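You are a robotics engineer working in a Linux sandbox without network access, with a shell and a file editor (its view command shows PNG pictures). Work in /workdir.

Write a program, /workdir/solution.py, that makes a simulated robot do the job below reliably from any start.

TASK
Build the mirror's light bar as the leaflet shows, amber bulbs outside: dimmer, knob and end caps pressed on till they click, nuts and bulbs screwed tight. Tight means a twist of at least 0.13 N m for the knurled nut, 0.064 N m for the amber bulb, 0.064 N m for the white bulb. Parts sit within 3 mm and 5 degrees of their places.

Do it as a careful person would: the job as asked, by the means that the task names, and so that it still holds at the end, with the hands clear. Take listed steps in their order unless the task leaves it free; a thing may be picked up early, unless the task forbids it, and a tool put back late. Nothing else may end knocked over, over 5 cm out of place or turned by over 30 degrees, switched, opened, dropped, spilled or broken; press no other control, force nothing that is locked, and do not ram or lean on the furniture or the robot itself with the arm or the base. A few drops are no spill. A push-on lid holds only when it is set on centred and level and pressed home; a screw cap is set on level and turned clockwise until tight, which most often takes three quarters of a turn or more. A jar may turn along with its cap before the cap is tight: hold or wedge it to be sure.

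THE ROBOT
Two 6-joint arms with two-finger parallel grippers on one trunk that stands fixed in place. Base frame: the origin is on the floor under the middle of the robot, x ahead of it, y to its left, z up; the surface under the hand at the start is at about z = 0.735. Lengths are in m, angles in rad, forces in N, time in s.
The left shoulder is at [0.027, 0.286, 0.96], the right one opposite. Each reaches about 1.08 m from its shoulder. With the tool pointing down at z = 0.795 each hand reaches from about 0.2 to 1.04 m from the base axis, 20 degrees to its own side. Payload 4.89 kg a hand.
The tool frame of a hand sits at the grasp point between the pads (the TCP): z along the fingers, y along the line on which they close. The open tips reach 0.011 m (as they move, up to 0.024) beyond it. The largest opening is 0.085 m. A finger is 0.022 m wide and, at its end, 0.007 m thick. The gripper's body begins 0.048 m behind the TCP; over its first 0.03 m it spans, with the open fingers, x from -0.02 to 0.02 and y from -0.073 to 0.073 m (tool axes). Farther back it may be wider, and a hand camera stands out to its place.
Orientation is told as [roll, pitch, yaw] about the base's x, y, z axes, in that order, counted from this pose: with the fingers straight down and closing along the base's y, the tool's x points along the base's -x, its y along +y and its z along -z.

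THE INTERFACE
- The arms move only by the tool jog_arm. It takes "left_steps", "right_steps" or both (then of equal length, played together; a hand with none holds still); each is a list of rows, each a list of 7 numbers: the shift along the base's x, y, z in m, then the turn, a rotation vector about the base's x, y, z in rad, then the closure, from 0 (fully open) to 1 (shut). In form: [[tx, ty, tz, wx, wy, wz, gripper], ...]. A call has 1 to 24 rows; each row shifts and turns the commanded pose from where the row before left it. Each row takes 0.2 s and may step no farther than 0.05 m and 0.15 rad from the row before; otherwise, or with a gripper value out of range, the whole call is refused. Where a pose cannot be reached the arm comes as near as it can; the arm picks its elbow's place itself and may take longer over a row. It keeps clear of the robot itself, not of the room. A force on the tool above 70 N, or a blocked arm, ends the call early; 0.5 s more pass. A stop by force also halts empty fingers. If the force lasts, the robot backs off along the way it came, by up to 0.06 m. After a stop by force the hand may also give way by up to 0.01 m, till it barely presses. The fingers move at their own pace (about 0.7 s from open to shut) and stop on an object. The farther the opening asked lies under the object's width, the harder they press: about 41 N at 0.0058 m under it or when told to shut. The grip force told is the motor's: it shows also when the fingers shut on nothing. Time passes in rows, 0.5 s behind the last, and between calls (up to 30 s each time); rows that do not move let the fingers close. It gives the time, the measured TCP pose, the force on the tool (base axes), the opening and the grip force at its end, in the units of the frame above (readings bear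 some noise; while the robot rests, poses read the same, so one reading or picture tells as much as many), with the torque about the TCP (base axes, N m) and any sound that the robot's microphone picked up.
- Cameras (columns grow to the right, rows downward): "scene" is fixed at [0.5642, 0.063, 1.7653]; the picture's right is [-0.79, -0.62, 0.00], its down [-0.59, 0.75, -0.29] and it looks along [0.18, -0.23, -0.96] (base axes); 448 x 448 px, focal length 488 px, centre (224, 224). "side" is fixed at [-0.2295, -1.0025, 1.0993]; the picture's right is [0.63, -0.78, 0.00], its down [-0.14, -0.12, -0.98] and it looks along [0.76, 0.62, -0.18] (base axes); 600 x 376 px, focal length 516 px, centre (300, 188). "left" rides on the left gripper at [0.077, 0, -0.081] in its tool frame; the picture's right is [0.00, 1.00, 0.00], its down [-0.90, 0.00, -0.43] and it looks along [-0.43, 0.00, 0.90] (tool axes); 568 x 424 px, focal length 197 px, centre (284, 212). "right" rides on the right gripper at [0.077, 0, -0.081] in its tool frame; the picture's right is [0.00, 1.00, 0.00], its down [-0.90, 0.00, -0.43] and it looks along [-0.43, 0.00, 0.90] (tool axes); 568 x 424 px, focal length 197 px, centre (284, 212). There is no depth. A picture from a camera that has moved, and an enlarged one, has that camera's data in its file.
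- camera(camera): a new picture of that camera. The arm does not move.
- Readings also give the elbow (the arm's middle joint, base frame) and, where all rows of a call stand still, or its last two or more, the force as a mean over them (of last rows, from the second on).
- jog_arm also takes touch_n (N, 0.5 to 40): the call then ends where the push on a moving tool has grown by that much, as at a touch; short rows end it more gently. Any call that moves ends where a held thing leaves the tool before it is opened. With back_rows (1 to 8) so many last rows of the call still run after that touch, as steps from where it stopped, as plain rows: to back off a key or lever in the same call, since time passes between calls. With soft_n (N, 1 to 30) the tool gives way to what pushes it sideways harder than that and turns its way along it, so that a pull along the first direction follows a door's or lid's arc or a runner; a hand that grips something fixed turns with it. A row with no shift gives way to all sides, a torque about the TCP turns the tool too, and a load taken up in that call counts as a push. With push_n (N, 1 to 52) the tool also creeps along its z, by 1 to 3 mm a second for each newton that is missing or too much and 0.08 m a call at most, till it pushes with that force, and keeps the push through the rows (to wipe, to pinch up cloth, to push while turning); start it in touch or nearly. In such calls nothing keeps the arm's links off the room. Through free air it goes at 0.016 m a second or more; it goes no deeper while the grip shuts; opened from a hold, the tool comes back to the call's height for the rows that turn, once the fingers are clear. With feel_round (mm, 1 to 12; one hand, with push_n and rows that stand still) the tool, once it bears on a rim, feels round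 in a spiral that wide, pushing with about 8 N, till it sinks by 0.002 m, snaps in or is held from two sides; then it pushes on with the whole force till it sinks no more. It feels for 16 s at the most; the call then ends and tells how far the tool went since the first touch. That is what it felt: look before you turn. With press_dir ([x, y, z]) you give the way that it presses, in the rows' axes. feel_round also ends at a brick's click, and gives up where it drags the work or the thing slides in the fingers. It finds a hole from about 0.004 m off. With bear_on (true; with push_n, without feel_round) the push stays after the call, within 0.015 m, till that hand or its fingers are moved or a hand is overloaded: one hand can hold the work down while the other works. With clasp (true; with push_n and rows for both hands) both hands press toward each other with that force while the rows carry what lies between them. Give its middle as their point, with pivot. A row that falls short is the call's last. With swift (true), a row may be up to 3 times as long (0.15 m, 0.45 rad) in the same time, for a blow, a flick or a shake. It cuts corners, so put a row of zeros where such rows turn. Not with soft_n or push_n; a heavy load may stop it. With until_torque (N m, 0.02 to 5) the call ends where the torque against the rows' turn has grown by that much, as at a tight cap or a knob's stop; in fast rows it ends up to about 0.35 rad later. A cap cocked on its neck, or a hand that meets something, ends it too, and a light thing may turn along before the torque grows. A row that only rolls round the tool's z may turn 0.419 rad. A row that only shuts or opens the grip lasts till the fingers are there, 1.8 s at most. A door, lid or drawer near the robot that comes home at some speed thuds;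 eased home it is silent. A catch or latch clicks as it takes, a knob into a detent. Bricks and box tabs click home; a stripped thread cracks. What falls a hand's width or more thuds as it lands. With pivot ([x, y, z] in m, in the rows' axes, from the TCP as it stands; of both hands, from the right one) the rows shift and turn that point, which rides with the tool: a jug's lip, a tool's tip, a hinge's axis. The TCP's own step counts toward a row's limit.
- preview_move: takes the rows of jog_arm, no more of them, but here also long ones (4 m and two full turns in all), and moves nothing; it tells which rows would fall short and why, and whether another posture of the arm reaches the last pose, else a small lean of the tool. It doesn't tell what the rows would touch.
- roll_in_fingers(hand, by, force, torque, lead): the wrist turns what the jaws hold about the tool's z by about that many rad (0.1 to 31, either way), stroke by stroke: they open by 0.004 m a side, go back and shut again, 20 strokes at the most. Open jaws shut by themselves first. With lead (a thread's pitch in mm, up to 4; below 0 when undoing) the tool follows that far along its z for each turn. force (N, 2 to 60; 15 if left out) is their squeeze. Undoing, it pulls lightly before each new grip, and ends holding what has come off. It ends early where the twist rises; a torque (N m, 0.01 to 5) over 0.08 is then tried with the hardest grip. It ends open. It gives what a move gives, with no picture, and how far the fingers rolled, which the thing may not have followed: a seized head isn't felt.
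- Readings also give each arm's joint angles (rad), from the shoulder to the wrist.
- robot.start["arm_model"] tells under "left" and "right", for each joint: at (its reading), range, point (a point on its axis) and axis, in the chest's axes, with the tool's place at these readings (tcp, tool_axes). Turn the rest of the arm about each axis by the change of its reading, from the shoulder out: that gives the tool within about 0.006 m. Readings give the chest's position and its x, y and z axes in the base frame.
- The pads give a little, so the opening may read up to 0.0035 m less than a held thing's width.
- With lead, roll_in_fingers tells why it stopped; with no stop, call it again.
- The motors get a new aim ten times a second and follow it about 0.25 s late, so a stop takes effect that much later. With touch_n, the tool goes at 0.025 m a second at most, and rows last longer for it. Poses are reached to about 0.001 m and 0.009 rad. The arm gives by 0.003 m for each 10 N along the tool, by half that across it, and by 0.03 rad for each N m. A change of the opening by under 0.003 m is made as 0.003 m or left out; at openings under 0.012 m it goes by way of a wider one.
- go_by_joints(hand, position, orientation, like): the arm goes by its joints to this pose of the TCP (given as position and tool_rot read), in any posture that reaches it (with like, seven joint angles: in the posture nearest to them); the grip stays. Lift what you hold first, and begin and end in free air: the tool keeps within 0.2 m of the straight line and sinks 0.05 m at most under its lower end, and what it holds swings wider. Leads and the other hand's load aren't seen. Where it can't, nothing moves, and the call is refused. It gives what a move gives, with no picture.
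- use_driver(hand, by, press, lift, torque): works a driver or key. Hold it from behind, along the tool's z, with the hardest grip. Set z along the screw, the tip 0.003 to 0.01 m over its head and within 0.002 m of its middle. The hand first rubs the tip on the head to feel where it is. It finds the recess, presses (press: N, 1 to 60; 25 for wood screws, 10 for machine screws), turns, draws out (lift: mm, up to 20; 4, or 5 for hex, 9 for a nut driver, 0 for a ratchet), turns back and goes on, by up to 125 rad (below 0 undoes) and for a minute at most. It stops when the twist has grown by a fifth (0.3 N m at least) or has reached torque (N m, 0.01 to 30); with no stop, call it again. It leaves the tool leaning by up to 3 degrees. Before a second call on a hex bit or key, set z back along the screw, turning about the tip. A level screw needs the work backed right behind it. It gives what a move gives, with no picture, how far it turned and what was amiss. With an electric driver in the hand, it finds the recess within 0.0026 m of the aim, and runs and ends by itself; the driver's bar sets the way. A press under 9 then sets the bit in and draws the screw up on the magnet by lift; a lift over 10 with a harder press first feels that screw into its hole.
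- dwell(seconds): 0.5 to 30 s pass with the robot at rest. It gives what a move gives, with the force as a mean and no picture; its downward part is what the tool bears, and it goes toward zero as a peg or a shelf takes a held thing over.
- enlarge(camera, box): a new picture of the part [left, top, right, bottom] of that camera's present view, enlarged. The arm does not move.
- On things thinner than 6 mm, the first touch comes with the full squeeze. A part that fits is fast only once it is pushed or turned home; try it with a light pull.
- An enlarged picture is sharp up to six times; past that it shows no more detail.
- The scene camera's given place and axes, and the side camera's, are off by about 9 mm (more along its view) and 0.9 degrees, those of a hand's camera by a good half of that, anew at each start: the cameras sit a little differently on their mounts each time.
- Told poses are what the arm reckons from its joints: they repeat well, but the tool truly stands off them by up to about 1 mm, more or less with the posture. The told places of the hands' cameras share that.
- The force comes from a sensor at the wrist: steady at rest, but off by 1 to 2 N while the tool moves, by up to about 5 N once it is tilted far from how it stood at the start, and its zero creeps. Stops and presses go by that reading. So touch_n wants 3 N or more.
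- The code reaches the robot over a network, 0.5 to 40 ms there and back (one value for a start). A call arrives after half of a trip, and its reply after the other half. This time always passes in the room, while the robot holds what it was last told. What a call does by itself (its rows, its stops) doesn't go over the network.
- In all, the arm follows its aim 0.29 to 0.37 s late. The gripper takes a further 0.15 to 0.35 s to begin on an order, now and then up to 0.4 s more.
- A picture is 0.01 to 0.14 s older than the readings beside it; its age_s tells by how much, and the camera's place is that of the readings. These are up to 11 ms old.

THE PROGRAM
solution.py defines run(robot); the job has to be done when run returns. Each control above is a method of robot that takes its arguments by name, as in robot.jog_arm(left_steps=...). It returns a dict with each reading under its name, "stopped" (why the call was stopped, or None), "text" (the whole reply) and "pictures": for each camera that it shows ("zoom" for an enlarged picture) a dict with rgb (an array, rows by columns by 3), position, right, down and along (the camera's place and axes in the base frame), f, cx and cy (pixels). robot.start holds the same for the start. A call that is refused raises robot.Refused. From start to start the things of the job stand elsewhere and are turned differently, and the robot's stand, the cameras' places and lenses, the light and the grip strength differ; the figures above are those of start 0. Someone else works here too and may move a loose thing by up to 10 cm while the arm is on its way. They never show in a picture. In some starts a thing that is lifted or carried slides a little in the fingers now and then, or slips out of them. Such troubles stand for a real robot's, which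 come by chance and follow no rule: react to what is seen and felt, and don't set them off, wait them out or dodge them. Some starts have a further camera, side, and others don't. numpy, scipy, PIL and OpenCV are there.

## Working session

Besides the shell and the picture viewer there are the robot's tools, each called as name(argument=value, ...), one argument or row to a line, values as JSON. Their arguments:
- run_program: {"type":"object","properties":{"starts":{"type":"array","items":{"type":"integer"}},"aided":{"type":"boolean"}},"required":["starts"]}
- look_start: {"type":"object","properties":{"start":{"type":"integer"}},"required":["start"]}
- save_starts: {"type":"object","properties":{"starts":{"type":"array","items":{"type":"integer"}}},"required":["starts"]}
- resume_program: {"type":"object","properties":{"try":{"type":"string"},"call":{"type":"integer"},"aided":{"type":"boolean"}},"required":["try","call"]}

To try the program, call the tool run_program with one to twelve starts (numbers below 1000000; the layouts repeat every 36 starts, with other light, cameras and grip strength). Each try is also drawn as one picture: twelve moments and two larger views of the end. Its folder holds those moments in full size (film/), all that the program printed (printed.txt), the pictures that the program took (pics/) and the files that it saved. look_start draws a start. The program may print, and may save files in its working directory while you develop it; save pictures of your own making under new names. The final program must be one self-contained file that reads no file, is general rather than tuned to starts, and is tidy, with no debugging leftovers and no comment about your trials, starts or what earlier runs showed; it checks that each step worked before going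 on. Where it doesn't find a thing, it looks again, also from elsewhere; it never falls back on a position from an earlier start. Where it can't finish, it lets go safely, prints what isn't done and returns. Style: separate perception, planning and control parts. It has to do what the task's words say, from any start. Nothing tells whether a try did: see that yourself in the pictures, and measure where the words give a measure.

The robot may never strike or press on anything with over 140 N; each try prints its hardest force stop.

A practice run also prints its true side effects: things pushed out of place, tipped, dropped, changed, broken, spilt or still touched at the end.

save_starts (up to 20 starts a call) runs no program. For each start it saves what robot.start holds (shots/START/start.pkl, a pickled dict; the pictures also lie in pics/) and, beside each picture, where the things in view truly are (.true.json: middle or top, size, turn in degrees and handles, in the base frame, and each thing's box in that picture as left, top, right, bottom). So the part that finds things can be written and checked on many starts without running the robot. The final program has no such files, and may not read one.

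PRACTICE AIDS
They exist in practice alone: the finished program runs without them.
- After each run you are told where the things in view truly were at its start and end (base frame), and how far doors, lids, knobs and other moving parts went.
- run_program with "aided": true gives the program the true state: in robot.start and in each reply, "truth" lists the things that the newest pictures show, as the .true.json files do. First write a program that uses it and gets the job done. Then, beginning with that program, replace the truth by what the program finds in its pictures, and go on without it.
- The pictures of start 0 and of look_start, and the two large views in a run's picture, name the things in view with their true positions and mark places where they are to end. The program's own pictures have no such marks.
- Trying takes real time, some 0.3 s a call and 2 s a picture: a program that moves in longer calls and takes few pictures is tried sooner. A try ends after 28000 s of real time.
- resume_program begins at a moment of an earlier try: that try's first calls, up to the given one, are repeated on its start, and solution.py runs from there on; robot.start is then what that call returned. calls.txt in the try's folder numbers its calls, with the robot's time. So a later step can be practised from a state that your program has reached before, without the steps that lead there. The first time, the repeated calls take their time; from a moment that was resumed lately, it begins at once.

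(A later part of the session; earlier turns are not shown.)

```bash
cd /workdir && cat src/26_calibrate.py src/28_scene.py src/40_arm.py src/42_space.py
```

```text
def socket_sightings(view, rail):
    """Pairs of a socket's mouth on the rail and the pixel where a dark hole shows near its expected place."""
    for x in SOCKETS:
        mouth = np.array([x, 0, SOCKET_TOP - 1]) * MM
        near = Grid(apply(rail, mouth) - 0.036, apply(rail, mouth) + 0.036, 0.001)
        for spot in near.peaks(hole_contrast(view, "rail", near), 0.2, 0.1, 1):
            yield mouth, view.project(np.r_[near.xy[spot], TABLE + mouth[2]])


def aim_camera(views, rail):
    """Correct one camera's mount roughly, so that the sockets' mouths agree among its views. Gives the rail's pose."""
    mounts, hand = views[0].mounts, views[0].hand
    sigmas = np.array([0.006] * 3 + [0.01] * 3 + [0.01, 0.01, 0.0002, 0.02])
    mouths = [(view, *pair) for view in views for pair in socket_sightings(view, rail)]

    def misses(x):
        mount, place = mounts[hand] @ nudge(x * sigmas), slid(rail, (x * sigmas)[6:])
        return np.concatenate([x] + [(view.pixels(apply(inverse(view.tool @ mount) @ place, mouth)) - pixel) / 2
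                                     for view, mouth, pixel in mouths])

    x = least_squares(misses, np.zeros(len(sigmas)), loss="soft_l1").x * sigmas
    mounts[hand] = mounts[hand] @ nudge(x)
    return slid(rail, x[6:])


def calibrate(views, things, reaches):
    """Fit the cameras' mounts and the poses of some long parts to the edges in all views. Gives the fit's support."""
    mounts = views[0].mounts

    def mount(x, hand):
        return mounts[hand] @ nudge(x[6 * HANDS.index(hand):])

    def place(x, k):
        return slid(things[k].pose, x[12 + 4 * k:])

    sightings = [Sighting(view, thing.shape, lambda x, v=view, k=k: inverse(v.tool @ mount(x, v.hand)) @ place(x, k),
                          things[0].shape.at(inverse(thing.pose) @ things[0].pose) if k else ())
                 for view in views for k, thing in enumerate(things)]
    fit = fit_edges(sightings, ([0.005] * 3 + [0.01] * 3) * 2 + [0.01, 0.01, 0.0002, 0.02] * len(things),
                    np.array(reaches) * MM)
    mounts.update({hand: mount(fit.x, hand) for hand in {view.hand for view in views}})
    for k, thing in enumerate(things):
        thing.pose = place(fit.x, k)
    return fit.support


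def morph(image, operation, size):
    """Open or close a map with a disc of some cells across."""
    return cv2.morphologyEx(image.astype(np.uint8), operation, cv2.getStructuringElement(cv2.MORPH_ELLIPSE, (size, size))) > 0


def distance_to(cells):
    """For each cell of a map, how many cells away the nearest of some cells is."""
    return cv2.distanceTransform((~cells).astype(np.uint8), cv2.DIST_L2, 5)


def bare_bench(view, free):
    """Pixels of the bench's colour in wide smooth stretches; tape, and known things outside a mask, join these up."""
    shade, tinted, tape = np.log(view.smooth + 10), view.tints["bare"] > 128, view.tints["tape"] > 128
    slope = np.hypot(cv2.Sobel(shade, -1, 1, 0), cv2.Sobel(shade, -1, 0, 1)).max(2) / 8
    even = morph(tinted & free & (slope < max(3.5 * np.median(np.r_[slope[tinted & free], 0]), 0.03)), cv2.MORPH_OPEN, 3)
    joining = morph(view.clear, cv2.MORPH_ERODE, 9) & ~free | morph(morph(tape, cv2.MORPH_OPEN, 3), cv2.MORPH_DILATE, 7)
    count, stretch = cv2.connectedComponents((even | joining).astype(np.uint8), connectivity=4)
    wide = np.bincount(stretch[even], minlength=count) > 0.04 * free.size
    return morph(wide[stretch], cv2.MORPH_DILATE, 11) & (tinted | tape) & free


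def map_bench(views, solids):
    """Two maps: the heights of whatever stands on the bench besides some known solids, and where the bench is firm."""
    free = {view: morph(view.beside(solids), cv2.MORPH_ERODE, 7) for view in views}
    masks = {view: np.dstack([mask, bare_bench(view, mask)]).astype(np.uint8) for view, mask in free.items()}

    def tally(height, slant=np.inf):
        """For each cell, how many views show it, and how many of them show the bare bench there."""
        counts = np.zeros((*BENCH.shape, 2), np.uint8)
        for view, mask in masks.items():
            eye = view.camera[:3, 3]
            steep = eye[0] - BENCH.xy[..., :1] < slant * (eye[2] - TABLE)
            counts += view.sample(mask, BENCH.pixels(view, TABLE + height), nearest=True) * steep
        return counts[..., 0], counts[..., 1]

    def covered(height):
        seen, bare = tally(height)
        return (seen > 0) & (bare < np.clip(0.3 * seen, 0.7, 1.5))

    def massive(cells):
        return binary_fill_holes(morph(morph(cells, cv2.MORPH_OPEN, 5), cv2.MORPH_CLOSE, 15))

    seen, bare = tally(0, slant=0.8)
    open_bench = morph(bare > 0.7 * np.maximum(seen, 1), cv2.MORPH_OPEN, 9)
    front = np.where(open_bench.any(0), open_bench.argmax(0), BENCH.shape[0])
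    on_bench = np.arange(BENCH.shape[0])[:, None] >= grey_opening(front, size=121, mode="nearest") + 2
    marked = on_bench & covered(0)
    standing, heights = massive(marked), np.zeros(BENCH.shape, np.float32)
    for level in np.array([6, 12, 20, 30, 42, 56, 72, 90, 115, 145, 180]) * MM:
        heights[standing] = level
        standing &= massive(covered(level) & standing)
    widths = 2 * BENCH.cell * cv2.dilate(distance_to(heights == 0), np.ones((81, 81)))
    heights = np.minimum(heights, 1.15 * widths)  # what stands firmly is hardly taller than it is wide
    return heights, on_bench & ~morph(marked, cv2.MORPH_CLOSE, 25)


class Scene:
    """What is known of the bench: the rail with the parts built on, the loose things and the clutter around them."""

    def __init__(self):
        self.rail = None
        self.built = []
        self.loose = []
        self.clutter = np.full(BENCH.shape, 0.11, np.float32)
        self.firm = np.zeros(BENCH.shape, bool)
        self.wary = True  # whether the clutter is taken to be as high as it could be, or only as high as is likely

    @property
    def assembly(self):
        """The rail and the built parts, whose poses are kept in the rail's frame."""
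        if self.rail is None:
            return []
        return [Thing("rail", self.rail)] + [Thing(part.kind, self.rail @ part.pose) for part in self.built]

    @property
    def rail_shape(self):
        """The rail with the built parts. Those that sit with some play only hide it; their edges are not used."""
        solids = list(SHAPES["rail"].solids)
        for part in self.built:
            sunk = shifted(part.pose, -0.004 * UP) if part.kind == "sleeve" else part.pose  # the socket shows inside it
            solids += part.shape.at(sunk, PLAIN if part.kind in ("cover", "rosette", "sleeve") else None)
        return Shape(solids, SHAPES["rail"].bores)

    def things(self, without=()):
        return self.assembly + [thing for thing in self.loose if thing not in without]

    def lacking(self, kinds):
        """Those of a list of kinds that the loose things don't supply."""
        return list((Counter(kinds) - Counter(thing.kind for thing in self.loose)).elements())

    def solids(self, without=()):
        return [solid for thing in self.things(without) for solid in thing.solids()]

    def heights(self, without=(), added=()):
        heights = self.clutter * (1 if self.wary else np.float32(0.62) * (self.clutter > 0.013))
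        for solid in self.solids(without) + [solid for thing in added for solid in thing.solids()]:
            cells = BENCH.footprint(solid.points)
            tops = np.clip(solid.top(BENCH.xy[cells]), solid.points[:, 2].min(), solid.points[:, 2].max())
            heights[cells] = np.maximum(heights[cells], tops - TABLE)
        return heights


# ======================================================================================================================
# PLANNING
# ======================================================================================================================

def tool_axes(yaw, tilt=0.0):
    """The tool's axes when it points down, turned by yaw, then tilted about its closing line (camera up: positive)."""
    return turn(UP * yaw) @ DOWN @ turn(EY * tilt)


class Arm:
    """Kinematics of one arm in its usual posture (elbow up). The left arm is the mirror image of the right one."""

    def __init__(self, start, hand):
        model = start["arm_model"][hand]
        self.mirror = np.array([1.0, 1.0 if hand == "right" else -1.0, 1.0])
        base, shoulder, _, elbow, wrist, bend, flange = np.array(model["point"])
        across, tcp = unit(model["axis"][1]), np.array(model["tcp"])
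        self.base = base + start["chest position"]
        self.upper, self.fore = (np.linalg.norm(np.cross(b - a, across)) for a, b in ((shoulder, elbow), (elbow, wrist)))
        self.offset = abs((bend - base) @ across)
        self.link = abs((flange - bend) @ unit(model["axis"][5]))
        self.tool = abs((tcp - bend) @ unit(model["tool_axes"][2]))
        self.limits = np.delete(np.array(model["range"]), 2, 0) + np.array([[0.15, -0.1]] * 5 + [[0.08, -0.08]])
        self.limits[4] = 0.4, np.pi - 0.4

    def wrist(self, tools):
        """For tool poses of any leading shape: the wrist's centre, the base's angle and the axes of the wrist's links."""
        z = tools[..., :3, 2] * self.mirror
        centre = (tools[..., :3, 3] - self.base) * self.mirror - self.tool * z
        swing = np.arctan2(centre[..., 1], centre[..., 0]) - np.arcsin(
            np.minimum(self.offset / np.hypot(centre[..., 0], centre[..., 1]), 1))
        across = np.stack([-np.sin(swing), np.cos(swing), 0 * swing], -1)
        return centre, swing, across, unit(np.cross(z, across))

    def wrist_skin(self, tools):
        """Points on the underside of the wrist's links."""
        centre, _, across, link = self.wrist(tools)
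        middles = np.stack([centre - a * self.link * link - b * self.offset * across
                            for a, b in ((0, 0), (0.5, 0), (1, 0), (1, 0.5), (1, 1))], -2)
        around = 0.055 * unit(np.vstack([circle(1, 0, count=4), circle(1, -1, count=4), -UP]))
        return ((self.base + self.mirror * middles)[..., None, :] + around).reshape(*tools.shape[:-2], -1, 3)

    def solve(self, tools, spare=0.0):
        """Joint angles for tool poses of any leading shape; NaN where a joint would have less travel left than `spare`."""
        x, z = tools[..., :3, 0] * self.mirror, tools[..., :3, 2] * self.mirror
        centre, swing, across, link = self.wrist(tools)
        with np.errstate(invalid="ignore"):
            ahead = np.cross(across, UP)
            wrist = centre - self.link * link
            out, high = np.sum(wrist * ahead, -1), wrist[..., 2]
            elbow = np.arccos((out ** 2 + high ** 2 - self.upper ** 2 - self.fore ** 2) / (2 * self.upper * self.fore))
            lift = np.arctan2(out, high) - np.arctan2(self.fore * np.sin(elbow), self.upper + self.fore * np.cos(elbow))
            dip = np.arctan2(-link[..., 2], np.sum(link * ahead, -1))
            spin = np.arctan2(-np.sum(x * np.cross(z, link), -1), -np.sum(x * link, -1))
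            joints = np.stack([swing, lift, elbow, lift + elbow - dip, np.arccos(np.sum(z * across, -1)), spin], -1)
            inside = np.all((joints >= self.limits[:, 0] + spare) & (joints <= self.limits[:, 1] - spare), -1)
        return np.where(inside[..., None], joints, np.nan)

    def reaches(self, tools):
        return np.isfinite(self.solve(tools)[..., 0])

    def forward(self, joints):
        """The tool's pose at some joint angles."""
        swing, lift, elbow, wrist, bend, spin = joints
        ahead = np.array([np.cos(swing), np.sin(swing), 0])
        across = np.cross(UP, ahead)
        at_elbow = self.upper * (np.sin(lift) * ahead + np.cos(lift) * UP)
        at_wrist = at_elbow + self.fore * (np.sin(lift + elbow) * ahead + np.cos(lift + elbow) * UP)
        dip = lift + elbow - wrist
        link = np.cos(dip) * ahead - np.sin(dip) * UP
        centre = at_wrist + self.offset * across + self.link * link
        z = np.cos(bend) * across + np.sin(bend) * np.cross(across, link)
        x = -np.cos(spin) * link - np.sin(spin) * np.cross(z, link)
        x, z = x * self.mirror, z * self.mirror
        return pose(self.base + self.mirror * centre + self.tool * z, np.c_[x, np.cross(z, x), z])

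    def sweep(self, start, goal, pace=1.0):
        """Tool poses along the straight way in joint space, at most `pace` times a row's step apart."""
        count = 2
        while True:
            shares = np.linspace(0, 1, count + 1)[1:, None]
            tools = [self.forward(q) for q in np.vstack([start, start + shares * (goal - start)])]
            worst = max(max(gap(a, b) / 0.045, np.linalg.norm(turn_vector(b @ inverse(a))) / 0.14)
                        for a, b in zip(tools, tools[1:]))
            if worst <= pace:
                return tools[1:]
            count = int(count * worst / pace) + 1


class Space:
    """How far any point is from the bench and from what stands on it, given a map of heights."""
    LEVELS = np.r_[np.arange(0, 48, 2), np.arange(48, 80, 4), np.arange(80, 140, 10), np.arange(140, 361, 20)] * MM

    def __init__(self, heights):
        self.heights = heights
        self.layers, layer = np.empty((len(self.LEVELS), *BENCH.shape), np.float16), 0.3
        for k, (level, rise) in enumerate(zip(self.LEVELS, np.diff(self.LEVELS, prepend=-0.002))):
            beside = distance_to(heights > max(level - rise / 2, 0))
            self.layers[k] = layer = np.minimum((beside - 0.5) * BENCH.cell, layer + rise, dtype=np.float32)

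    def distance(self, points, bench_weight=1.0):
        """The distance from the bench itself counts `bench_weight` times: it is known best."""
        z = points[..., 2] - TABLE
        level = np.interp(z, self.LEVELS, np.arange(len(self.LEVELS)))
        below = np.minimum(level.astype(int), len(self.LEVELS) - 2)
        i, j = BENCH.index(points)
        low, high = self.layers[below, i, j].astype(float), self.layers[below + 1, i, j]
        return np.minimum(low + (level - below) * (high - low) + np.maximum(z - self.LEVELS[-1], 0), bench_weight * z)

    def clearance(self, arm, tools, body, bench_weight=1.0):
        """For a stack of tool poses, the least distance of the wrist and of a body (points in the tool's frame)."""
        parts = np.array_split(tools, len(tools) // 200 + 1)
        return np.concatenate([self.distance(np.concatenate([apply(part, body), arm.wrist_skin(part)], 1),
                                             bench_weight).min(1) for part in parts])


def raised(arm, tool, height):
    """A tool pose lifted to a height, and drawn toward the arm's base as far as its reach needs."""
    inward = unit((arm.base - tool[:3, 3]) * (1, 1, 0))
    for drawn in np.arange(0, 0.3, 0.01):
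        lifted = shifted(tool, UP * max(height - tool[2, 3], 0) + drawn * inward)
        if arm.reaches(lifted):
            return lifted
    return tool


def plan_route(arm, space, joints, goal, body):
    """Tool poses along the lowest clear way from some joint angles to a goal; a pose comes twice at each corner."""
    start, end = arm.forward(joints), arm.solve(goal)
    if np.isnan(end[0]):
        raise Setback("a place is out of reach")
    ends = space.clearance(arm, np.array([start, goal]), body)
    routes = []
    for height in min(start[2, 3], goal[2, 3]) + np.array([0, 0.03, 0.06, 0.09, 0.13, 0.18, 0.25, 0.33]):
        corners = [arm.solve(raised(arm, tool, height)) for tool in (start, goal) if tool[2, 3] < height - 0.005]
        corners = [joints] + [q for q in corners if np.isfinite(q[0])] + [end]
        route = [tool for a, b in zip(corners, corners[1:]) for tool in arm.sweep(a, b) + [arm.forward(b)]]
        fine = np.array([tool for a, b in zip(corners, corners[1:]) for tool in arm.sweep(a, b, 0.3)])
        wanted = np.minimum.reduce([np.full(len(fine), 0.022)] + [
            near - 0.003 + 0.3 * np.linalg.norm(fine[:, :2, 3] - tool[:2, 3], axis=1)
            for near, tool in zip(ends, (start, goal))])
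        routes.append(((space.clearance(arm, fine, body) - wanted).min(), route))
        if routes[-1][0] >= 0:
            return route
    spare, route = max(routes, key=lambda r: r[0])
    if spare < -0.015:
        raise Setback("no clear way leads there")
    return route


def viewpoint(arm, space, target, choices, distance):
    """The first clear tool pose in reach, with one of the given axes, whose camera has the target in free view."""
    line = np.array([-np.sin(0.27), 0, np.cos(0.27)])
    inward = unit((arm.base - target) * (1, 1, 0))
    tools = np.array([pose(target + share * distance * inward - axes @ (CAMERA_ON_TOOL[:3, 3] + distance * line), axes)
                      for share in (0, 0.15, 0.3, 0.45, 0.6) for axes in choices])
    seen = np.array([apply(inverse(tool @ CAMERA_ON_TOOL), target) for tool in tools])
    across, down = seen[:, 0] / seen[:, 2], seen[:, 1] / seen[:, 2]
    tools = tools[arm.reaches(tools) & (np.abs(across) < 0.7) & (down > -0.65) & (down < 0.15)]
    tools = tools[space.clearance(arm, tools, gripper_skin(FULL_OPENING)) > 0.015] if len(tools) else tools
    return tools[0] if len(tools) else None


def vantage(arm, space, tool, body, screens, targets):
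    """A clear pose near a tool pose, whose camera sees some points past the solids that ride on the tool; or None."""
    x, y, z = tool[:3, :3].T
    shifts = lattice((0, -25, -50, -75, 25), (0, -50, 50, -100, 100), (0, -35, -70, -110)) @ np.array([x, y, z])
    shifts = np.vstack([shifts + up * UP for up in (0, 0.025, 0.06)])
    tools = np.array([shifted(tool, shift) for shift in shifts])
    in_tool = (targets - tools[:, None, :3, 3]) @ tool[:3, :3]
    in_camera = apply(inverse(CAMERA_ON_TOOL), in_tool.reshape(-1, 3))
    across, down = (in_camera[:, :2] / np.maximum(in_camera[:, 2:], 1e-3)).T
    seen = (np.abs(across) < 0.88) & (down > -0.8) & (down < 0.48)
    for solid in screens:
        seen &= solid.entry(CAMERA_ON_TOOL[:3, 3], in_tool.reshape(-1, 3), 0.003) > 1
    sight = unit(apply(tools, CAMERA_ON_TOOL[None, :3, 3]) - targets)
    along = targets + np.array([0.006, 0.012, 0.02, 0.03, 0.045, 0.065, 0.09])[:, None, None, None] * sight
    open_above = np.all(along[..., 2] > TABLE + space.heights[BENCH.index(along)], 0)
    seen = seen.reshape(len(tools), -1)
    costs = np.linalg.norm(shifts, axis=1) / 0.15 - 3 * seen.mean(1) - 2 * (seen & open_above).mean(1)
    usable = arm.reaches(tools) & (space.clearance(arm, tools, body) > 0.012)
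    return tools[usable][costs[usable].argmin()] if usable.any() else None
```

```bash
cd /workdir && cat src/44_plan.py
```

```text
@dataclass
class Fitting:
    """How a kind of part goes on; heights are in mm above its seat."""
    entry: float  # where it first meets the rail's pins, studs or sockets
    caught: float  # below this they hold it in line
    most_tilt: float  # of the tool that brings it, in degrees
    clicks: bool = False
    thread: float = 0.0  # where its thread takes
    lead: float = 0.0
    torque: float = 0.0
    squeeze: float = 0.0  # while it is run down its thread: light, so that the fingers slip before the rail turns along

    @property
    def force(self):
        """A push that leads it onto its seat, yet is too light to shift it in the fingers."""
        return 11 if self.clicks else 8


FITTINGS = {
    "dimmer": Fitting(8, 6.3, 1, clicks=True),
    "cover": Fitting(32, 9, 26),
    "nut": Fitting(11, 8, 1, thread=5, lead=0.8, torque=0.18, squeeze=20),
    "knob": Fitting(11, 6, 1, clicks=True),
    "cap": Fitting(11, 6, 1, clicks=True),
    "rosette": Fitting(29, 12, 26),
    "sleeve": Fitting(19, 8, 38),
    "bulb": Fitting(20, 14, 76, thread=8.4, lead=2.8, torque=0.1, squeeze=8),
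}


@dataclass
class Seat:
    """A part's place in the rail's frame, in mm."""
    kind: str
    x: float
    height: float

    @property
    def fitting(self):
        return FITTINGS[self.kind.split()[-1]]

    @property
    def pose(self):
        return pose((self.x * MM, 0, self.height * MM), turn(UP * np.pi / 2) if self.kind == "cap" else None)

    def carries(self, rail, thing):
        """Whether a part stands on this seat's pins, stud or socket already."""
        off = inverse(rail @ self.pose) @ thing.pose
        return (thing.kind == self.kind and off[2, 2] > 0.985 and np.hypot(*off[:2, 3]) < 0.003
                and off[2, 3] < self.fitting.caught * MM)

    def __str__(self):
        return f"the {self.kind} at {self.x:+.0f} mm"


# The leaflet's steps, in their order.
LEAFLET = [
    [Seat("dimmer", 0, BASE_TOP)],
    [Seat("cover", 0, BASE_TOP)],
    [Seat("nut", x, COVER_TOP) for x in STUDS],
    [Seat("knob", 0, COVER_TOP + 3)] + [Seat("cap", x, BASE_TOP) for x in CAP_PLACES],
    [Seat("rosette", x, COVER_TOP) for x in SOCKETS],
    [Seat("sleeve", x, COVER_TOP + 10) for x in SOCKETS],
    [Seat(f"{colour} bulb", x, 110) for colour, x in zip(("amber", "white", "white", "amber"), SOCKETS)],
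]

BOXES = ("dimmer", "cap", "cover")
TILTS = np.array([0, -12, 12, -25, 25, -37, 37, -45, 45, -53, 53]) * DEG
YAWS = np.arange(24) * 15 * DEG
HOVER = 0.045


@dataclass
class Move:
    """How a hand takes a part (`grasp` is the tool's pose in the part's frame) and where it brings it.

    With a seat, the part is fitted there; otherwise it is set down at the goal, or pulled there over the bench.
    """
    thing: Thing
    hand: str
    grasp: np.ndarray
    width: float
    opening: float
    cost: float
    goal: np.ndarray = None
    seat: Seat = None
    pulled: bool = False
    askew: np.ndarray = field(default_factory=pose)  # how the closing fingers turn the part, in its own frame

    @property
    def approach(self):
        """The tool's pose before it comes down around the part."""
        tool = self.thing.pose @ self.grasp
        return shifted(tool, (0.025 if self.pulled else HOVER) * way_out(tool))


def grip_axes(thing):
    """Axes of the tool whose pads would lie flat on a part, or touch it on a diameter."""
    axes = thing.pose[:3, :3]
    if "bulb" in thing.kind:
        every = [turn(UP * yaw) @ turn(EX * roll * DEG) @ tool_axes(0, tilt)
                 for yaw in YAWS for roll in (0, -18, 18, -28, 28) for tilt in TILTS]
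        return [a for a in every if abs(a[:, 1] @ axes[:, 2]) < 0.42]
    if thing.kind in BOXES:
        sides = {"cover": (1,), "dimmer": (0, 1), "cap": (0, 1, 2)}[thing.kind]
        lines = [sign * axes[:, k] for k in sides for sign in (1, -1)]
    else:
        level = unit(np.cross(axes[:, 2], EY if abs(axes[2, 2]) > 0.99 else UP))
        lines = [turn(axes[:, 2] * yaw) @ level for yaw in YAWS]
    downs = [(y, unit(y * y[2] - UP)) for y in lines if abs(y[2]) < 0.48]
    return [np.c_[np.cross(y, z), y, z] @ turn(EY * tilt) for y, z in downs for tilt in TILTS]


def grips(thing, up):
    """Triples (tool pose, width, cost) of grips whose tips stay off the ground, now and when `up` points up."""
    main, points, centre = apply(thing.pose, thing.shape.solids[0].points), thing.points, thing.middle
    deepest, room = 0.6 * thing.shape.middle[2], 0.0018
    if thing.kind == "rosette" and thing.upright:  # its rim is so low that the tips go right down to the bench
        deepest, room = thing.shape.middle[2], 0.0
    low = thing.kind == "rosette" or (thing.kind in BOXES and not thing.upright and thing.pose[2, :3] @ up > 0.5)
    shifts = range(-100, 101, 20) if thing.kind == "cover" else (0, -4.5, 4.5) + (-8.5, 8.5) * bool(low)
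    choices = [(shift * MM, deepest) for shift in shifts]
    if "bulb" in thing.kind:
        centre, deepest, choices = thing.pose[:3, 3], 0.014, [(0, 0.014), (0, 0.005)]
    floors = [(normal, (points @ normal).min() + room) for normal in (UP, thing.pose[:3, :3] @ up)]
    least = 0.002 if floors[1][0][2] > 0.5 else 0.001 if thing.kind == "rosette" or "bulb" in thing.kind else -0.003
    for axes, (shift, depth) in itertools.product(grip_axes(thing), choices):
        x, y, z = axes.T
        width = 2 * GLOBE * MM if "bulb" in thing.kind else round(np.ptp(main @ y), 3)
        start = centre + shift * (unit(x * (1, 1, 0)) if thing.kind == "cover" else x)
        for normal, level in floors:
            corner = start @ normal - 0.011 * abs(normal @ x) - (width / 2 + 0.0105) * abs(normal @ y)
            depth = min(depth, (corner - level) / max(-normal @ z, 0.05))
        if depth > least:
            off_centre = (shift / 0.06) ** 2 if thing.kind == "cover" else abs(shift) / 0.02
            cost = (0.6 * (angle_between(z, -UP) / (45 * DEG)) ** 2 + 2 * abs(y[2]) + off_centre
                    + ramp(depth, min(deepest, 0.008), 0.0) + ramp(depth, 0.002, -0.003))
            if "bulb" in thing.kind and not thing.upright:
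                cost += 1.5 * ramp(x @ thing.pose[:3, 2], -0.25, 0.0)  # the globe would hide the base from the camera
            yield pose(start + (depth - finger_reach(width)) * z, axes), width, cost


def way_out(tools):
    """The direction in which open fingers leave a part: as nearly upward as they can without brushing it."""
    closing = tools[..., :3, 1]
    return unit(UP - closing * closing[..., 2:])


def strain(arm, tools, rise):
    """A cost for working at some tool poses and above them; infinite where that is out of reach."""
    joints, above = arm.solve(tools, 0.035), arm.solve(shifted(tools, rise), 0.035)
    cost = ramp(np.minimum(joints[..., 2], above[..., 2]), 0.75, 0.25) + 0.5 * ramp(np.abs(joints[..., 5]), 1.4, 3.0)
    return np.where(np.isfinite(cost), cost, np.inf)


def crowding(arm, space, tools, opening):
    """A cost for having the open gripper at some tool poses; infinite where it would touch something."""
    body = gripper_skin(round(opening, 3))
    room = np.minimum(space.clearance(arm, tools, body, 5),
                      space.clearance(arm, shifted(tools, 0.02 * way_out(tools)), body, 5))
    return np.where(room > 0.0008, 3 * ramp(room, 0.008, 0.0) ** 2, np.inf)


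def picks(arms, space, thing, up):
    """The ways to take a part that are in reach and clear, the best first."""
    options, moves = list(grips(thing, up)), []
    for (hand, arm), width in itertools.product(arms.items(), {width for _, width, _ in options}):
        tools, costs = (np.array([option[k] for option in options if option[1] == width]) for k in (0, 2))
        costs = costs + strain(arm, tools, HOVER * way_out(tools))
        tools, costs = tools[np.isfinite(costs)], costs[np.isfinite(costs)]
        if len(tools):
            openings = width + np.array([0.014, 0.007])
            extra = np.array([crowding(arm, space, tools, opening) for opening in openings]) + [[0], [0.5]]
            moves += [Move(thing, hand, inverse(thing.pose) @ tool, width, openings[k], cost)
                      for tool, k, cost in zip(tools, extra.argmin(0), costs + extra.min(0)) if np.isfinite(cost)]
    return sorted(moves, key=lambda move: move.cost)


def deliveries(arms, space, moves, goals, most_tilt, rise):
    """For each goal that one of the moves can take its part to, the best such move."""
    best = {}
    for hand, width in {(move.hand, move.width) for move in moves}:
        own = [move for move in moves if (move.hand, move.width) == (hand, width)]
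        tools = np.array(goals)[:, None] @ np.array([move.grasp for move in own])
        tilts = np.arccos(np.clip(-tools[..., 2, 2], -1, 1))
        costs = [move.cost for move in own] + strain(arms[hand], tools, rise * UP) + 0.6 * (tilts / (45 * DEG)) ** 2
        costs[(tilts > most_tilt) | (np.abs(tools[..., 2, 1]) > 0.6)] = np.inf
        ranked = np.argsort(costs, axis=1)[:, :max(1200 // len(goals), 6)]
        pairs = [(g, m) for g, row in enumerate(ranked) for m in row if np.isfinite(costs[g, m])]
        if pairs:
            extras = crowding(arms[hand], space, shifted([tools[pair] for pair in pairs], 0.005 * UP), width + 0.007)
            for (g, m), extra in zip(pairs, extras):
                if costs[g, m] + extra < (best[g].cost if g in best else np.inf):
                    best[g] = replace(own[m], cost=costs[g, m] + extra, goal=goals[g])
    return sorted(best.values(), key=lambda move: move.cost)


def laid(thing, up):
    """A part's pose on the bench, with its middle over the origin, when the direction `up` of its own frame is up."""
    axes = Rotation.align_vectors([UP], [up])[0].as_matrix()
    return pose(np.r_[-(axes @ thing.shape.middle)[:2], -(thing.shape.points @ axes.T)[:, 2].min()], axes)


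def next_ups(thing):
    """Directions of a part's own frame that may be up when it is set down again, the more useful first."""
    now = thing.pose[2, :3]
    if "bulb" in thing.kind:
        spins = YAWS[::6] if thing.upright else [heading(now)]
        return [turn(UP * spin) @ (np.cos(BULB_LEAN), 0, np.sin(BULB_LEAN)) for spin in spins]
    if now[2] < -0.7:
        return [EY, -EY] + [EX, -EX] * (thing.kind not in BOXES)
    side = unit(now * (np.eye(3)[np.abs(now[:2]).argmax()] if thing.kind in BOXES else (1, 1, 0)))
    return [UP] if thing.upright else [UP, side]


def outward(rail, seat):
    """The direction from the rail's middle toward a seat."""
    return np.sign(seat.x) * rail[:3, 0]


class Planner:
    """Finds the next move that brings one part nearer to its seat. After setbacks it varies its choice of grip."""

    def __init__(self, arms, scene, thing, setbacks=0):
        self.arms, self.scene, self.thing, self.setbacks = arms, scene, thing, setbacks
        self.space = Space(scene.heights([thing]))

    def picks(self, thing, up):
        chance, spread = np.random.default_rng(self.setbacks), np.clip(self.setbacks - 1, 0, 3)
        moves = picks(self.arms, self.space, thing, up)
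        return sorted((replace(move, cost=move.cost + spread * chance.random()) for move in moves), key=lambda m: m.cost)

    def to_seat(self, thing, seat):
        """The best move straight to the seat, or None."""
        if not (thing.upright or "bulb" in thing.kind):
            return None
        goals = [self.scene.rail @ seat.pose @ pose(axes=turn(UP * yaw))
                 for yaw in ((0, np.pi) if thing.kind in BOXES else YAWS)]
        if thing.kind == "cover":
            goals = [min(goals, key=lambda goal: angle_between(goal[:3, 0], thing.pose[:3, 0]))]
        moves = self.picks(thing, UP)
        groups = [(moves, goals)]
        if thing.kind == "cap":  # the fingers are wider than a cap, and must not stand out toward the cover
            groups = [([move for move in moves if (goal @ move.grasp - goal)[:3, 3] @ outward(self.scene.rail, seat) > 0.003],
                       [goal]) for goal in goals]
        found = [replace(move, seat=seat) for group in groups for move in deliveries(
            self.arms, self.space, *group, seat.fitting.most_tilt * DEG, seat.fitting.entry * MM + 0.03)]
        return min(found, key=lambda move: move.cost, default=None)

    def at_seat(self, seat):
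        """The best way to hold a part at its seat, or None if there is no room for that."""
        return self.to_seat(Thing(seat.kind, self.scene.rail @ seat.pose), seat)

    def spots(self, near, kept_free=False):
        """Places on the bench, outside cells to be kept free, with room for the part and for the fingers around it."""
        radius = np.linalg.norm(self.thing.shape.points - self.thing.shape.middle, axis=1).max()
        firm = distance_to(~self.scene.firm | kept_free) * BENCH.cell
        room = np.minimum(self.space.layers[0], firm + 0.008) - radius
        merit = np.minimum(room, 0.045) - 0.1 * np.linalg.norm(BENCH.xy - near, axis=-1)
        return [BENCH.xy[cell] for cell in BENCH.peaks(np.where(room > 0.014, merit, -1).astype(np.float32), -0.5, 0.03, 8)]

    def to_bench(self, moves, up, spots):
        """Those of some moves that can set the part down at one of the spots, the best first."""
        rest, ranked = laid(self.thing, up), []
        for rank, spot in enumerate(spots):
            found = deliveries(self.arms, self.space, moves, [flat(spot, yaw) @ rest for yaw in YAWS], 56 * DEG, HOVER)
            round_one = up @ UP > 0.9 and self.thing.kind not in BOXES
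            ranked += [replace(move, cost=move.cost + 0.15 * rank) for move in found[:1 if round_one else 24]]
            if len(ranked) >= 40:
                break
        return sorted(ranked, key=lambda move: move.cost)

    def aside(self, kept_free):
        """A move that takes the part off some cells, or None."""
        up = next_ups(self.thing)[-1]
        moves = self.picks(self.thing, up)[:150]
        return next(iter(self.to_bench(moves, up, self.spots((0.66, self.thing.middle[1]), kept_free))), None)

    def toward(self, seat, thing=None, stops=2):
        """The first of the moves that lead to the seat by way of so many stops at most, with their whole cost; or None."""
        thing = thing or self.thing
        best = self.to_seat(thing, seat)
        if not stops or thing.kind == "cover" or (best and (best.cost < 4 or seat.carries(self.scene.rail, thing))):
            return best
        spots = self.spots((0.66, apply(self.scene.rail, seat.pose[:3, 3])[1] / 3))
        for further, up in itertools.product(range(stops), next_ups(thing)):
            tried = []
            for move in self.to_bench(self.picks(thing, up)[:150], up, spots):
                if len(tried) >= (5 if further else 10) or (best and best.cost < move.cost + 3):
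                    break
                if all(gap(move.goal, other) > 0.02 or np.linalg.norm(turn_vector(move.goal @ inverse(other))) > 0.7
                       for other in tried):
                    tried.append(move.goal)
                    rest = self.toward(seat, Thing(thing.kind, move.goal), further)
                    if rest and (not best or move.cost + rest.cost + 1.5 < best.cost):
                        best = replace(move, cost=move.cost + rest.cost + 1.5)
            if best and best.cost < 9:
                break
        return best

    def pull(self, seat):
        """A move that draws the cover nearer with a finger in each of two of its holes; or None."""
        cover, moves = self.thing, []
        inward = cover.pose[:3, 1] * -np.sign(cover.pose[0, 1])
        shifts = np.arange(0, 0.12, 0.01)[:, None] * inward
        lifts = (self.to_seat(Thing("cover", shifted(cover.pose, shift)), seat) for shift in shifts)
        needed = next((k for k, lift in enumerate(lifts) if lift and lift.cost < 6), len(shifts))
        ways = itertools.product(self.arms.items(), (*STUDS, 0), np.radians((25, 35, 45)), (1, -1))
        for (hand, arm), along, tilt, side in ways:
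            axes, depth = tool_axes(heading(side * inward), side * tilt), 0.021 * np.sin(tilt) * np.cos(tilt)
            corner = apply(cover.pose, (along * MM, 0, COVER_HEIGHT * MM - depth)) + inward * depth / np.tan(2 * tilt)
            tool = pose(corner + 0.011 * side * axes[:, 0] - finger_reach(FULL_OPENING) * axes[:, 2], axes)
            tools = np.array([shifted(tool, shift) for shift in shifts[:needed + 3]])
            costs = strain(arm, tools, 0.025 * UP)
            last = np.cumprod(np.isfinite(costs + crowding(arm, self.space, tools, FULL_OPENING))).sum() - 1
            if last > 2:
                moves.append(Move(cover, hand, inverse(cover.pose) @ tool, 0, FULL_OPENING, costs[0] + tilt - last,
                                  shifted(cover.pose, shifts[last]), pulled=True))
        return min(moves, key=lambda move: move.cost, default=None)

    def fetch(self):
        """A move that brings the part nearer by a grip that is askew, so that the closing fingers turn it; or None."""
        thing, space, up, moves = self.thing, Space(self.scene.heights()), next_ups(self.thing)[-1], []
        for skew in np.array([15, -15, 30, -30, 45, -45]) * DEG:
            turned = Thing(thing.kind, pose(thing.middle, turn(UP * skew)) @ pose(-thing.middle) @ thing.pose)
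            for move in [move for move in self.picks(turned, up) if move.width < 0.05][:25]:
                extra = crowding(self.arms[move.hand], space, (turned.pose @ move.grasp)[None], FULL_OPENING)[0]
                if np.isfinite(extra):
                    moves.append(replace(move, opening=FULL_OPENING, cost=move.cost + extra + 2 * abs(skew)))
        for move in self.to_bench(moves, up, self.spots((0.66, thing.middle[1]))):
            askew = inverse(thing.pose) @ move.thing.pose
            return replace(move, thing=thing, grasp=askew @ move.grasp, askew=askew)
        return None

    def nearer(self, seat):
        """A move for a part that no plain grip can bring to its seat, or None."""
        return self.pull(seat) if self.thing.kind == "cover" else self.fetch()


def headroom(arms, move):
    """A map of the level up to which things may stand without being in the way of a move."""
    start, shift = move.thing.pose, (move.goal - move.thing.pose)[:3, 3]
    places = [shifted(start, share * shift) for share in np.linspace(0, 1, 12)] if move.pulled else [move.goal] * bool(move.seat)
    tools = np.array([start] + places) @ move.grasp
    points = np.vstack([*apply(tools, gripper_skin(round(move.opening, 3))), *arms[move.hand].wrist_skin(tools),
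                        *(apply(place, move.thing.shape.skin) for place in places)])
    levels = np.full(BENCH.shape, np.inf, np.float32)
    np.minimum.at(levels, BENCH.index(points), points[:, 2] - 0.006)
    return cv2.erode(levels, cv2.getStructuringElement(cv2.MORPH_ELLIPSE, (11, 11)))


def make_room(arms, scene, thing, seat):
    """Plan for a part as if its small neighbours were gone. Gives a move that takes one out of its way, or None."""
    cleared = copy.copy(scene)
    cleared.loose = [other for other in scene.loose if other is thing or other.kind in ("rack", "cover")]
    planner = Planner(arms, cleared, thing)
    moves = list(filter(None, [planner.toward(seat) or planner.nearer(seat), planner.at_seat(seat)]))
    if not moves:
        return None
    levels = np.min([headroom(arms, move) for move in moves], 0)
    skins = {other: apply(other.pose, other.shape.skin) for other in scene.loose if other not in cleared.loose}
    in_the_way = [other for other, skin in skins.items() if np.any(skin[:, 2] > levels[BENCH.index(skin)])]
    return next(filter(None, (Planner(arms, scene, other).aside(levels < TABLE + 0.06) for other in in_the_way)), None)


def pairings(scene, seats):
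    """Pairs of a part and a seat, the best first: parts that lie on the rail, then the rest from right to left."""
    pairs = []
    for kind in sorted({seat.kind for seat in seats}):
        things = sorted((thing for thing in scene.loose if thing.kind == kind), key=lambda thing: thing.middle[1])
        places = sorted((seat for seat in seats if seat.kind == kind), key=lambda seat: (scene.rail @ seat.pose)[1, 3])
        for (i, thing), (k, seat) in itertools.product(enumerate(things), enumerate(places)):
            on_rail = thing.propped and abs(apply(inverse(scene.rail), thing.middle)[1]) < 0.045
            pairs.append(((not seat.carries(scene.rail, thing), not on_rail, abs(i - k),
                           gap(thing.pose, scene.rail @ seat.pose)), thing, seat))
    return [pair[1:] for pair in sorted(pairs, key=lambda pair: pair[0])]


def next_move(arms, scene, seats, setbacks):
    """The next move toward filling some seats, or None. Where seats or parts are hemmed in, it makes room first."""
    pairs = pairings(scene, seats)
    for scene.wary in (True, False):
        stuck = []
        for thing, seat in pairs:
            planner = Planner(arms, scene, thing, setbacks)
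            if planner.at_seat(seat):
                if move := planner.toward(seat):
                    return move
                stuck.append(thing)
        for thing, seat in pairs:
            if move := make_room(arms, scene, thing, seat) or thing in stuck and Planner(arms, scene, thing).nearer(seat):
                return move
    return None


def screwing_grip(arms, space, thing):
    """The best grip from straight above on a part that stands on its thread."""
    moves = [move for move in picks(arms, space, thing, UP) if move.grasp[2, 2] < -0.999 and np.hypot(*move.grasp[:2, 3]) < MM]
    if not moves:
        raise Setback(f"no hand can turn the {thing.kind}")
    return moves[0]
```

```bash
cd /workdir && cat src/60_hand.py src/70_lookout.py
```

```text
# ======================================================================================================================
# CONTROL
# ======================================================================================================================

WIDE_BOX = [95, 36, 473, 318]
SQUEEZE = 0.008  # how far under a part's width the fingers are asked to go
GIVE = 0.0003  # how far the arm yields for each newton
TOUCH = 4.0


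class Link:
    """The robot, with its newest readings and what is known of its cameras' mounts."""

    def __init__(self, robot):
        self.robot, self.reply = robot, robot.start
        self.mounts = {name: CAMERA_ON_TOOL for name in HANDS}
        self.clicked = False

    def move(self, control, **arguments):
        """Work a control. Gives the reason for an early stop, or None."""
        try:
            self.reply = getattr(self.robot, control)(**arguments)
        except self.robot.Refused as refusal:
            raise Setback(f"the robot refused {control}: {refusal}") from None
        for sound in re.findall("snap|click|pop", str(self.reply.get("heard"))):
            self.clicked = sound != "pop"
        return self.reply["stopped"]


class Hand:
    """One arm with its gripper and its camera. `move` is the move under way while it holds a part at the pose `held`."""

    def __init__(self, link, name):
        self.link, self.name = link, name
        self.arm = Arm(link.robot.start, name)
        self.side = 1 if name == "left" else -1
        self.asked = FULL_OPENING
        self.move = self.held = None

    def reading(self, what):
        return np.array(self.link.reply[f"{self.name}_{what}"], float)

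    @property
    def tool(self):
        return pose(self.reading("position"), Rotation.from_euler("xyz", self.reading("tool_rot")).as_matrix() @ DOWN)

    @property
    def opening(self):
        return float(self.reading("opening"))

    @property
    def body(self):
        """Points on the gripper and on its load, in the tool's frame."""
        load = apply(self.held, self.move.thing.shape.skin) if self.move else np.zeros((0, 3))
        return np.vstack([gripper_skin(round(self.opening, 3)), load])

    @property
    def screens(self):
        """The solids that may stand between the camera and what it is to see, in the tool's frame."""
        load = self.move.thing.shape.at(self.held) if self.move else []
        return [Solid(points) for points in gripper_pieces(self.opening)[:7]] + load

    def check_hold(self):
        if self.move and not -0.0045 < self.opening - self.move.width < 0.004:
            kind, self.move = self.move.thing.kind, None
            raise Setback(f"the {kind} is not between the fingers")

    def jog(self, tools, **options):
        """Pass through tool poses, a row for each. Gives the reason for an early stop, or None."""
        path, closure = [self.tool, *tools], float(np.clip(1 - self.asked / FULL_OPENING, 0, 1))
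        rows = [[*map(float, b[:3, 3] - a[:3, 3]), *map(float, turn_vector(b @ inverse(a))), closure]
                for a, b in zip(path, path[1:])]
        for first in range(0, len(rows), 24):
            stop = self.link.move("jog_arm", **{f"{self.name}_steps": rows[first:first + 24]}, **options)
            self.check_hold()
            if stop:
                return stop
        return None

    def stay(self, rows, **options):
        return self.jog([self.tool] * rows, **options)

    def line(self, goal, step=0.015, **options):
        start = self.tool
        shift, twist = goal[:3, 3] - start[:3, 3], turn_vector(goal @ inverse(start))
        count = int(max(np.linalg.norm(shift) / step, np.linalg.norm(twist) / 0.1)) + 1
        return self.jog([pose(start[:3, 3] + share * shift, turn(share * twist) @ start[:3, :3])
                         for share in np.r_[np.linspace(0, 1, count + 1)[1:], 1]], **options)

    def rise(self, height):
        """Go up, as far as the arm reaches, without brushing what is between the fingers."""
        way = UP if self.move else way_out(self.tool)
        goals = [shifted(self.tool, share * height * way) for share in (1, 0.8, 0.6, 0.4)]
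        self.line(next((goal for goal in goals if self.arm.reaches(goal)), goals[-1]))

    def travel(self, goal, space):
        route = plan_route(self.arm, space, np.delete(self.reading("joint angles"), 2), goal, self.body)
        if stop := self.jog(route + [goal]):
            raise Setback(f"the {self.name} arm was stopped on its way: {stop}")

    def park(self, space):
        place = pose((0.42, self.side * 0.57, 1.08), DOWN)
        if gap(self.tool, place) > 0.03:
            self.travel(place, space)

    def feel_to(self, goal):
        """Go straight to a pose, but stop at a touch. Gives whether there was one."""
        return bool(self.line(goal, 0.005, touch_n=TOUCH))

    def push(self, force, **options):
        """Push down till a force is reached, then ease off."""
        for _ in range(3):
            self.stay(8, push_n=force, press_dir=[0, 0, -1], **options)
            if options or self.reading("wrist_force")[2] > force - 3:
                break
        for _ in range(3):
            if (left := self.reading("wrist_force")[2]) > TOUCH:
                self.line(shifted(self.tool, left * GIVE * UP))

    def set_opening(self, opening):
        opening = min(opening, FULL_OPENING)
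        if opening != self.asked:
            self.asked = opening
            self.stay(2)

    def grip(self, move):
        held = inverse(self.tool) @ move.thing.pose @ move.askew
        self.set_opening(move.width - SQUEEZE)
        self.move, self.held = move, held
        self.check_hold()

    def release(self, opening):
        self.move = None
        self.set_opening(opening)

    def screw(self, fitting):
        """Turn what the fingers hold till it is tight. They end open."""
        self.move = None
        for _ in range(5):
            stop = self.link.move("roll_in_fingers", hand=self.name, by=25, force=fitting.squeeze,
                                  torque=fitting.torque, lead=fitting.lead)
            self.asked = self.opening
            if "torque asked" in str(stop):
                return
        raise Setback("a thread does not come tight")

    def look(self, box=WIDE_BOX):
        picture = self.link.robot.enlarge(camera=self.name, box=box)["pictures"]["zoom"]
        return View(picture, self.name, self.tool, self.opening, self.link.mounts)


# Where the hands look over the bench from: x, y and the tool's tilt.
STATIONS = {"right": [(0.65, -0.28, 0), (0.65, -0.56, 0), (0.70, -0.80, 0), (0.84, -0.52, -0.15), (0.82, -0.24, -0.15)],
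            "left": [(0.65, 0.0, 0), (0.65, 0.28, 0), (0.72, 0.48, 0), (0.84, 0.26, -0.15), (0.80, 0.0, -0.15)]}


class Lookout:
    """Moves the hands' cameras about and keeps the scene up to date."""

    def __init__(self, hands, scene):
        self.hands, self.scene = hands, scene
        self.surveys = 0
        self.calibrated = False

    def space(self, without=()):
        return Space(self.scene.heights(without))

    def look_from(self, hand, tool, space):
        for other in self.hands.values():
            if other is not hand:
                other.park(space)
        hand.travel(tool, space)
        return hand.look()

    def wide_views(self, space):
        """Pictures of the whole bench; each survey takes them from other places."""
        shift = np.array([(0, 0, 0), (-0.05, 0.07, -0.02), (0.04, -0.07, 0.02)][self.surveys % 3])
        for name, hand in self.hands.items():
            for x, y, tilt in STATIONS[name]:
                station = pose(shift + (x, y, 1.04), tool_axes(0, tilt))
                yield self.look_from(hand, raised(hand.arm, station, station[2, 3]), space)

    def rail_views(self, rail, space):
        """Closer pictures of the rail, with the cameras turned in several ways."""
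        for hand in reversed(self.hands.values()):
            for along, axes in ((0.07, tool_axes(1.5)), (0.1, tool_axes(0)), (0.07, tool_axes(-1.5)),
                                (0.05, turn(-hand.side * 0.4 * EX) @ tool_axes(0, -0.2))):
                tool = viewpoint(hand.arm, space, apply(rail, (hand.side * along, 0, 0.04)), [axes], 0.25)
                if tool is not None:
                    yield self.look_from(hand, tool, space)

    def calibrate(self, views, rail):
        """Find how the cameras sit on the hands, from the rail, the cover and the rack. Gives the rail's pose."""
        long_parts = [Thing("rail", rail)]
        for name in self.hands:
            own = [view for view in views if view.hand == name]
            long_parts[0].pose = aim_camera(own, long_parts[0].pose)
            calibrate(own, long_parts, (4, 3, 2, 1.5))
        long_parts += filter(None, (find_long_part(views, kind, long_parts[0].solids()) for kind in ("cover", "rack")))
        if calibrate(views, long_parts, (3, 2, 1.5, 1.2)) < 0.6:
            views[0].mounts.update(dict.fromkeys(HANDS, CAMERA_ON_TOOL))
            raise Setback("the cameras' pictures do not agree")
        self.calibrated = True
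        return long_parts[0].pose

    def survey(self, wanted, seats):
        """Look over the whole bench for the rail, the wanted parts (a list of kinds) and all that is in the way.

        The parts for some seats are also sought on these seats and, if they are still missing, in any pose anywhere.
        """
        scene, space = self.scene, self.space()
        for hand in self.hands.values():
            hand.set_opening(FULL_OPENING)
        views = list(self.wide_views(space))
        self.surveys += 1
        rail = scene.rail if self.calibrated and self.follow_rail(views) else find_rail(views, scene.rail_shape)
        if rail is None:
            raise Setback("the rail is not to be seen")
        views += self.rail_views(rail, space)
        scene.rail = rail if self.calibrated else self.calibrate(views, rail)
        self.follow_rail(views)
        scene.loose = []
        for seat in seats:
            seen = find_on_axis(views, seat.kind, rail @ seat.pose, seat.fitting.entry * MM, scene.solids())
            if seen.merit > 0.55 and (purity(views, seen, scene.solids()) or 0) > 0.3:
                scene.loose.append(seen)
        for kind in ["cover"] * ("cover" in scene.lacking(wanted)) + ["rack"]:
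            scene.loose += filter(None, [find_long_part(views, kind, scene.solids())])
        scene.loose += find_parts(views, [kind for kind in scene.lacking(wanted) if kind != "cover"], scene.things())
        for kind in scene.lacking([seat.kind for seat in seats if seat.kind != "cover"]):
            scene.loose += filter(None, [find_stray(views, kind, scene.things())])
        scene.clutter, scene.firm = map_bench(views, scene.solids())

    def follow_rail(self, views, screens=()):
        """Refit the rail near its last pose. Gives whether it was found there."""
        scene = self.scene
        others = [solid for thing in scene.loose for solid in thing.solids()] + list(screens)
        last = flat(scene.rail[:2, 3], heading(scene.rail[:, 0]))
        for wider, far in (((), 1), ((12, 10, 8, 6), 4)):
            place, fit = fit_on_bench(views, scene.rail_shape, last, (*wider, 4, 2.5, 1.5, 1.2),
                                      (0.003 * far, 0.003 * far, 0.0005, 1e-5, 1e-5, 0.015 * far), others)
            if fit.support > 0.6 and fit.count > 50:
                scene.rail = place
                return True
        return False

    def looks(self, hand, targets, tool, space):
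        """Pictures of some points: first from near a tool pose, then from higher up and from other sides."""
        above = np.r_[targets.mean(0)[:2], max(tool[2, 3], targets[:, 2].max()) + 0.05]
        higher = [raised(hand.arm, pose(above, tool_axes(yaw)), above[2]) for yaw in hand.side * np.array([0, 1.5, -1.5])]
        for near in (tool, *higher):
            if (place := vantage(hand.arm, space, near, hand.body, hand.screens, targets)) is not None:
                yield self.look_from(hand, place, space)

    def confirm(self, hand, thing, tool):
        """Look at a loose part from near the place where it is to be gripped, and refit its pose."""
        others = self.scene.solids([thing])
        for view in itertools.islice(self.looks(hand, thing.samples, tool, self.space()), 2):
            if thing.kind == "cover":
                place, fit = fit_on_bench([view], thing.shape, thing.pose, (5, 3, 2, 1.2), others=others)
                seen = Thing(thing.kind, place, fit.support * (fit.count > 40))
            else:
                seen = right_way_up([view], refit_around([view], thing, others), others)
            if seen.merit > 0.3:
                thing.pose, thing.evidence = seen.pose, seen.evidence
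                return
        raise Setback(f"the {thing.kind} is not where it was")

    def sight_seat(self, hand, seat, tool):
        """From near a tool pose over a seat, refit the rail and the part in the hand."""
        targets = np.vstack([circle(12, SOCKET_TOP + 4, x, count=6) for x in SOCKETS if abs(x - seat.x) < 60])
        if seat.kind == "cap":
            targets = np.vstack([targets, lattice((seat.x,), (-28, -17, 17, 28), (BASE_TOP + 2, COVER_TOP))])
        for view in itertools.islice(self.looks(hand, apply(self.scene.rail, targets), tool, self.space()), 3):
            self.follow_held(hand, view)
            if self.follow_rail([view], hand.move.thing.shape.at(view.tool @ hand.held, PLAIN)):
                return
        raise Setback("the rail is not where it was")

    def follow_held(self, hand, view):
        """Take note if the part in a hand has slid. A bulb is free to swivel, so it is always refitted."""
        thing = hand.move.thing
        held, fit = fit_held(view, thing.kind, hand.held)
        slide = np.linalg.norm(apply(held, thing.shape.points) - apply(hand.held, thing.shape.points), axis=1).max()
        if fit.support > 0.5 and ("bulb" in thing.kind or slide > 0.0025):
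            hand.held = held

    def check_seat(self, hand, seat, on_rail):
        """Look whether a part sits at its seat, if need be from several sides, and enter it as built."""
        scene, views = self.scene, []
        part = Thing(seat.kind, scene.rail @ on_rail)
        for view in self.looks(hand, part.samples, hand.tool, Space(scene.heights(added=[part]))):
            views.append(view)
            self.follow_rail(views, part.solids(PLAIN))
            seen = find_on_axis(views, seat.kind, scene.rail @ on_rail, seat.fitting.entry * MM, scene.solids())
            off = (seen.pose - scene.rail @ on_rail)[:3, 3] * (1, 1, 0.45 if "bulb" in seat.kind else 1)
            if seen.merit > 0.55 and np.linalg.norm(off) < 0.003:  # from above, a globe's height shows only roughly
                scene.built.append(Thing(seat.kind, on_rail))
                return
        raise Setback(f"{seat} is not seen in its place")
```

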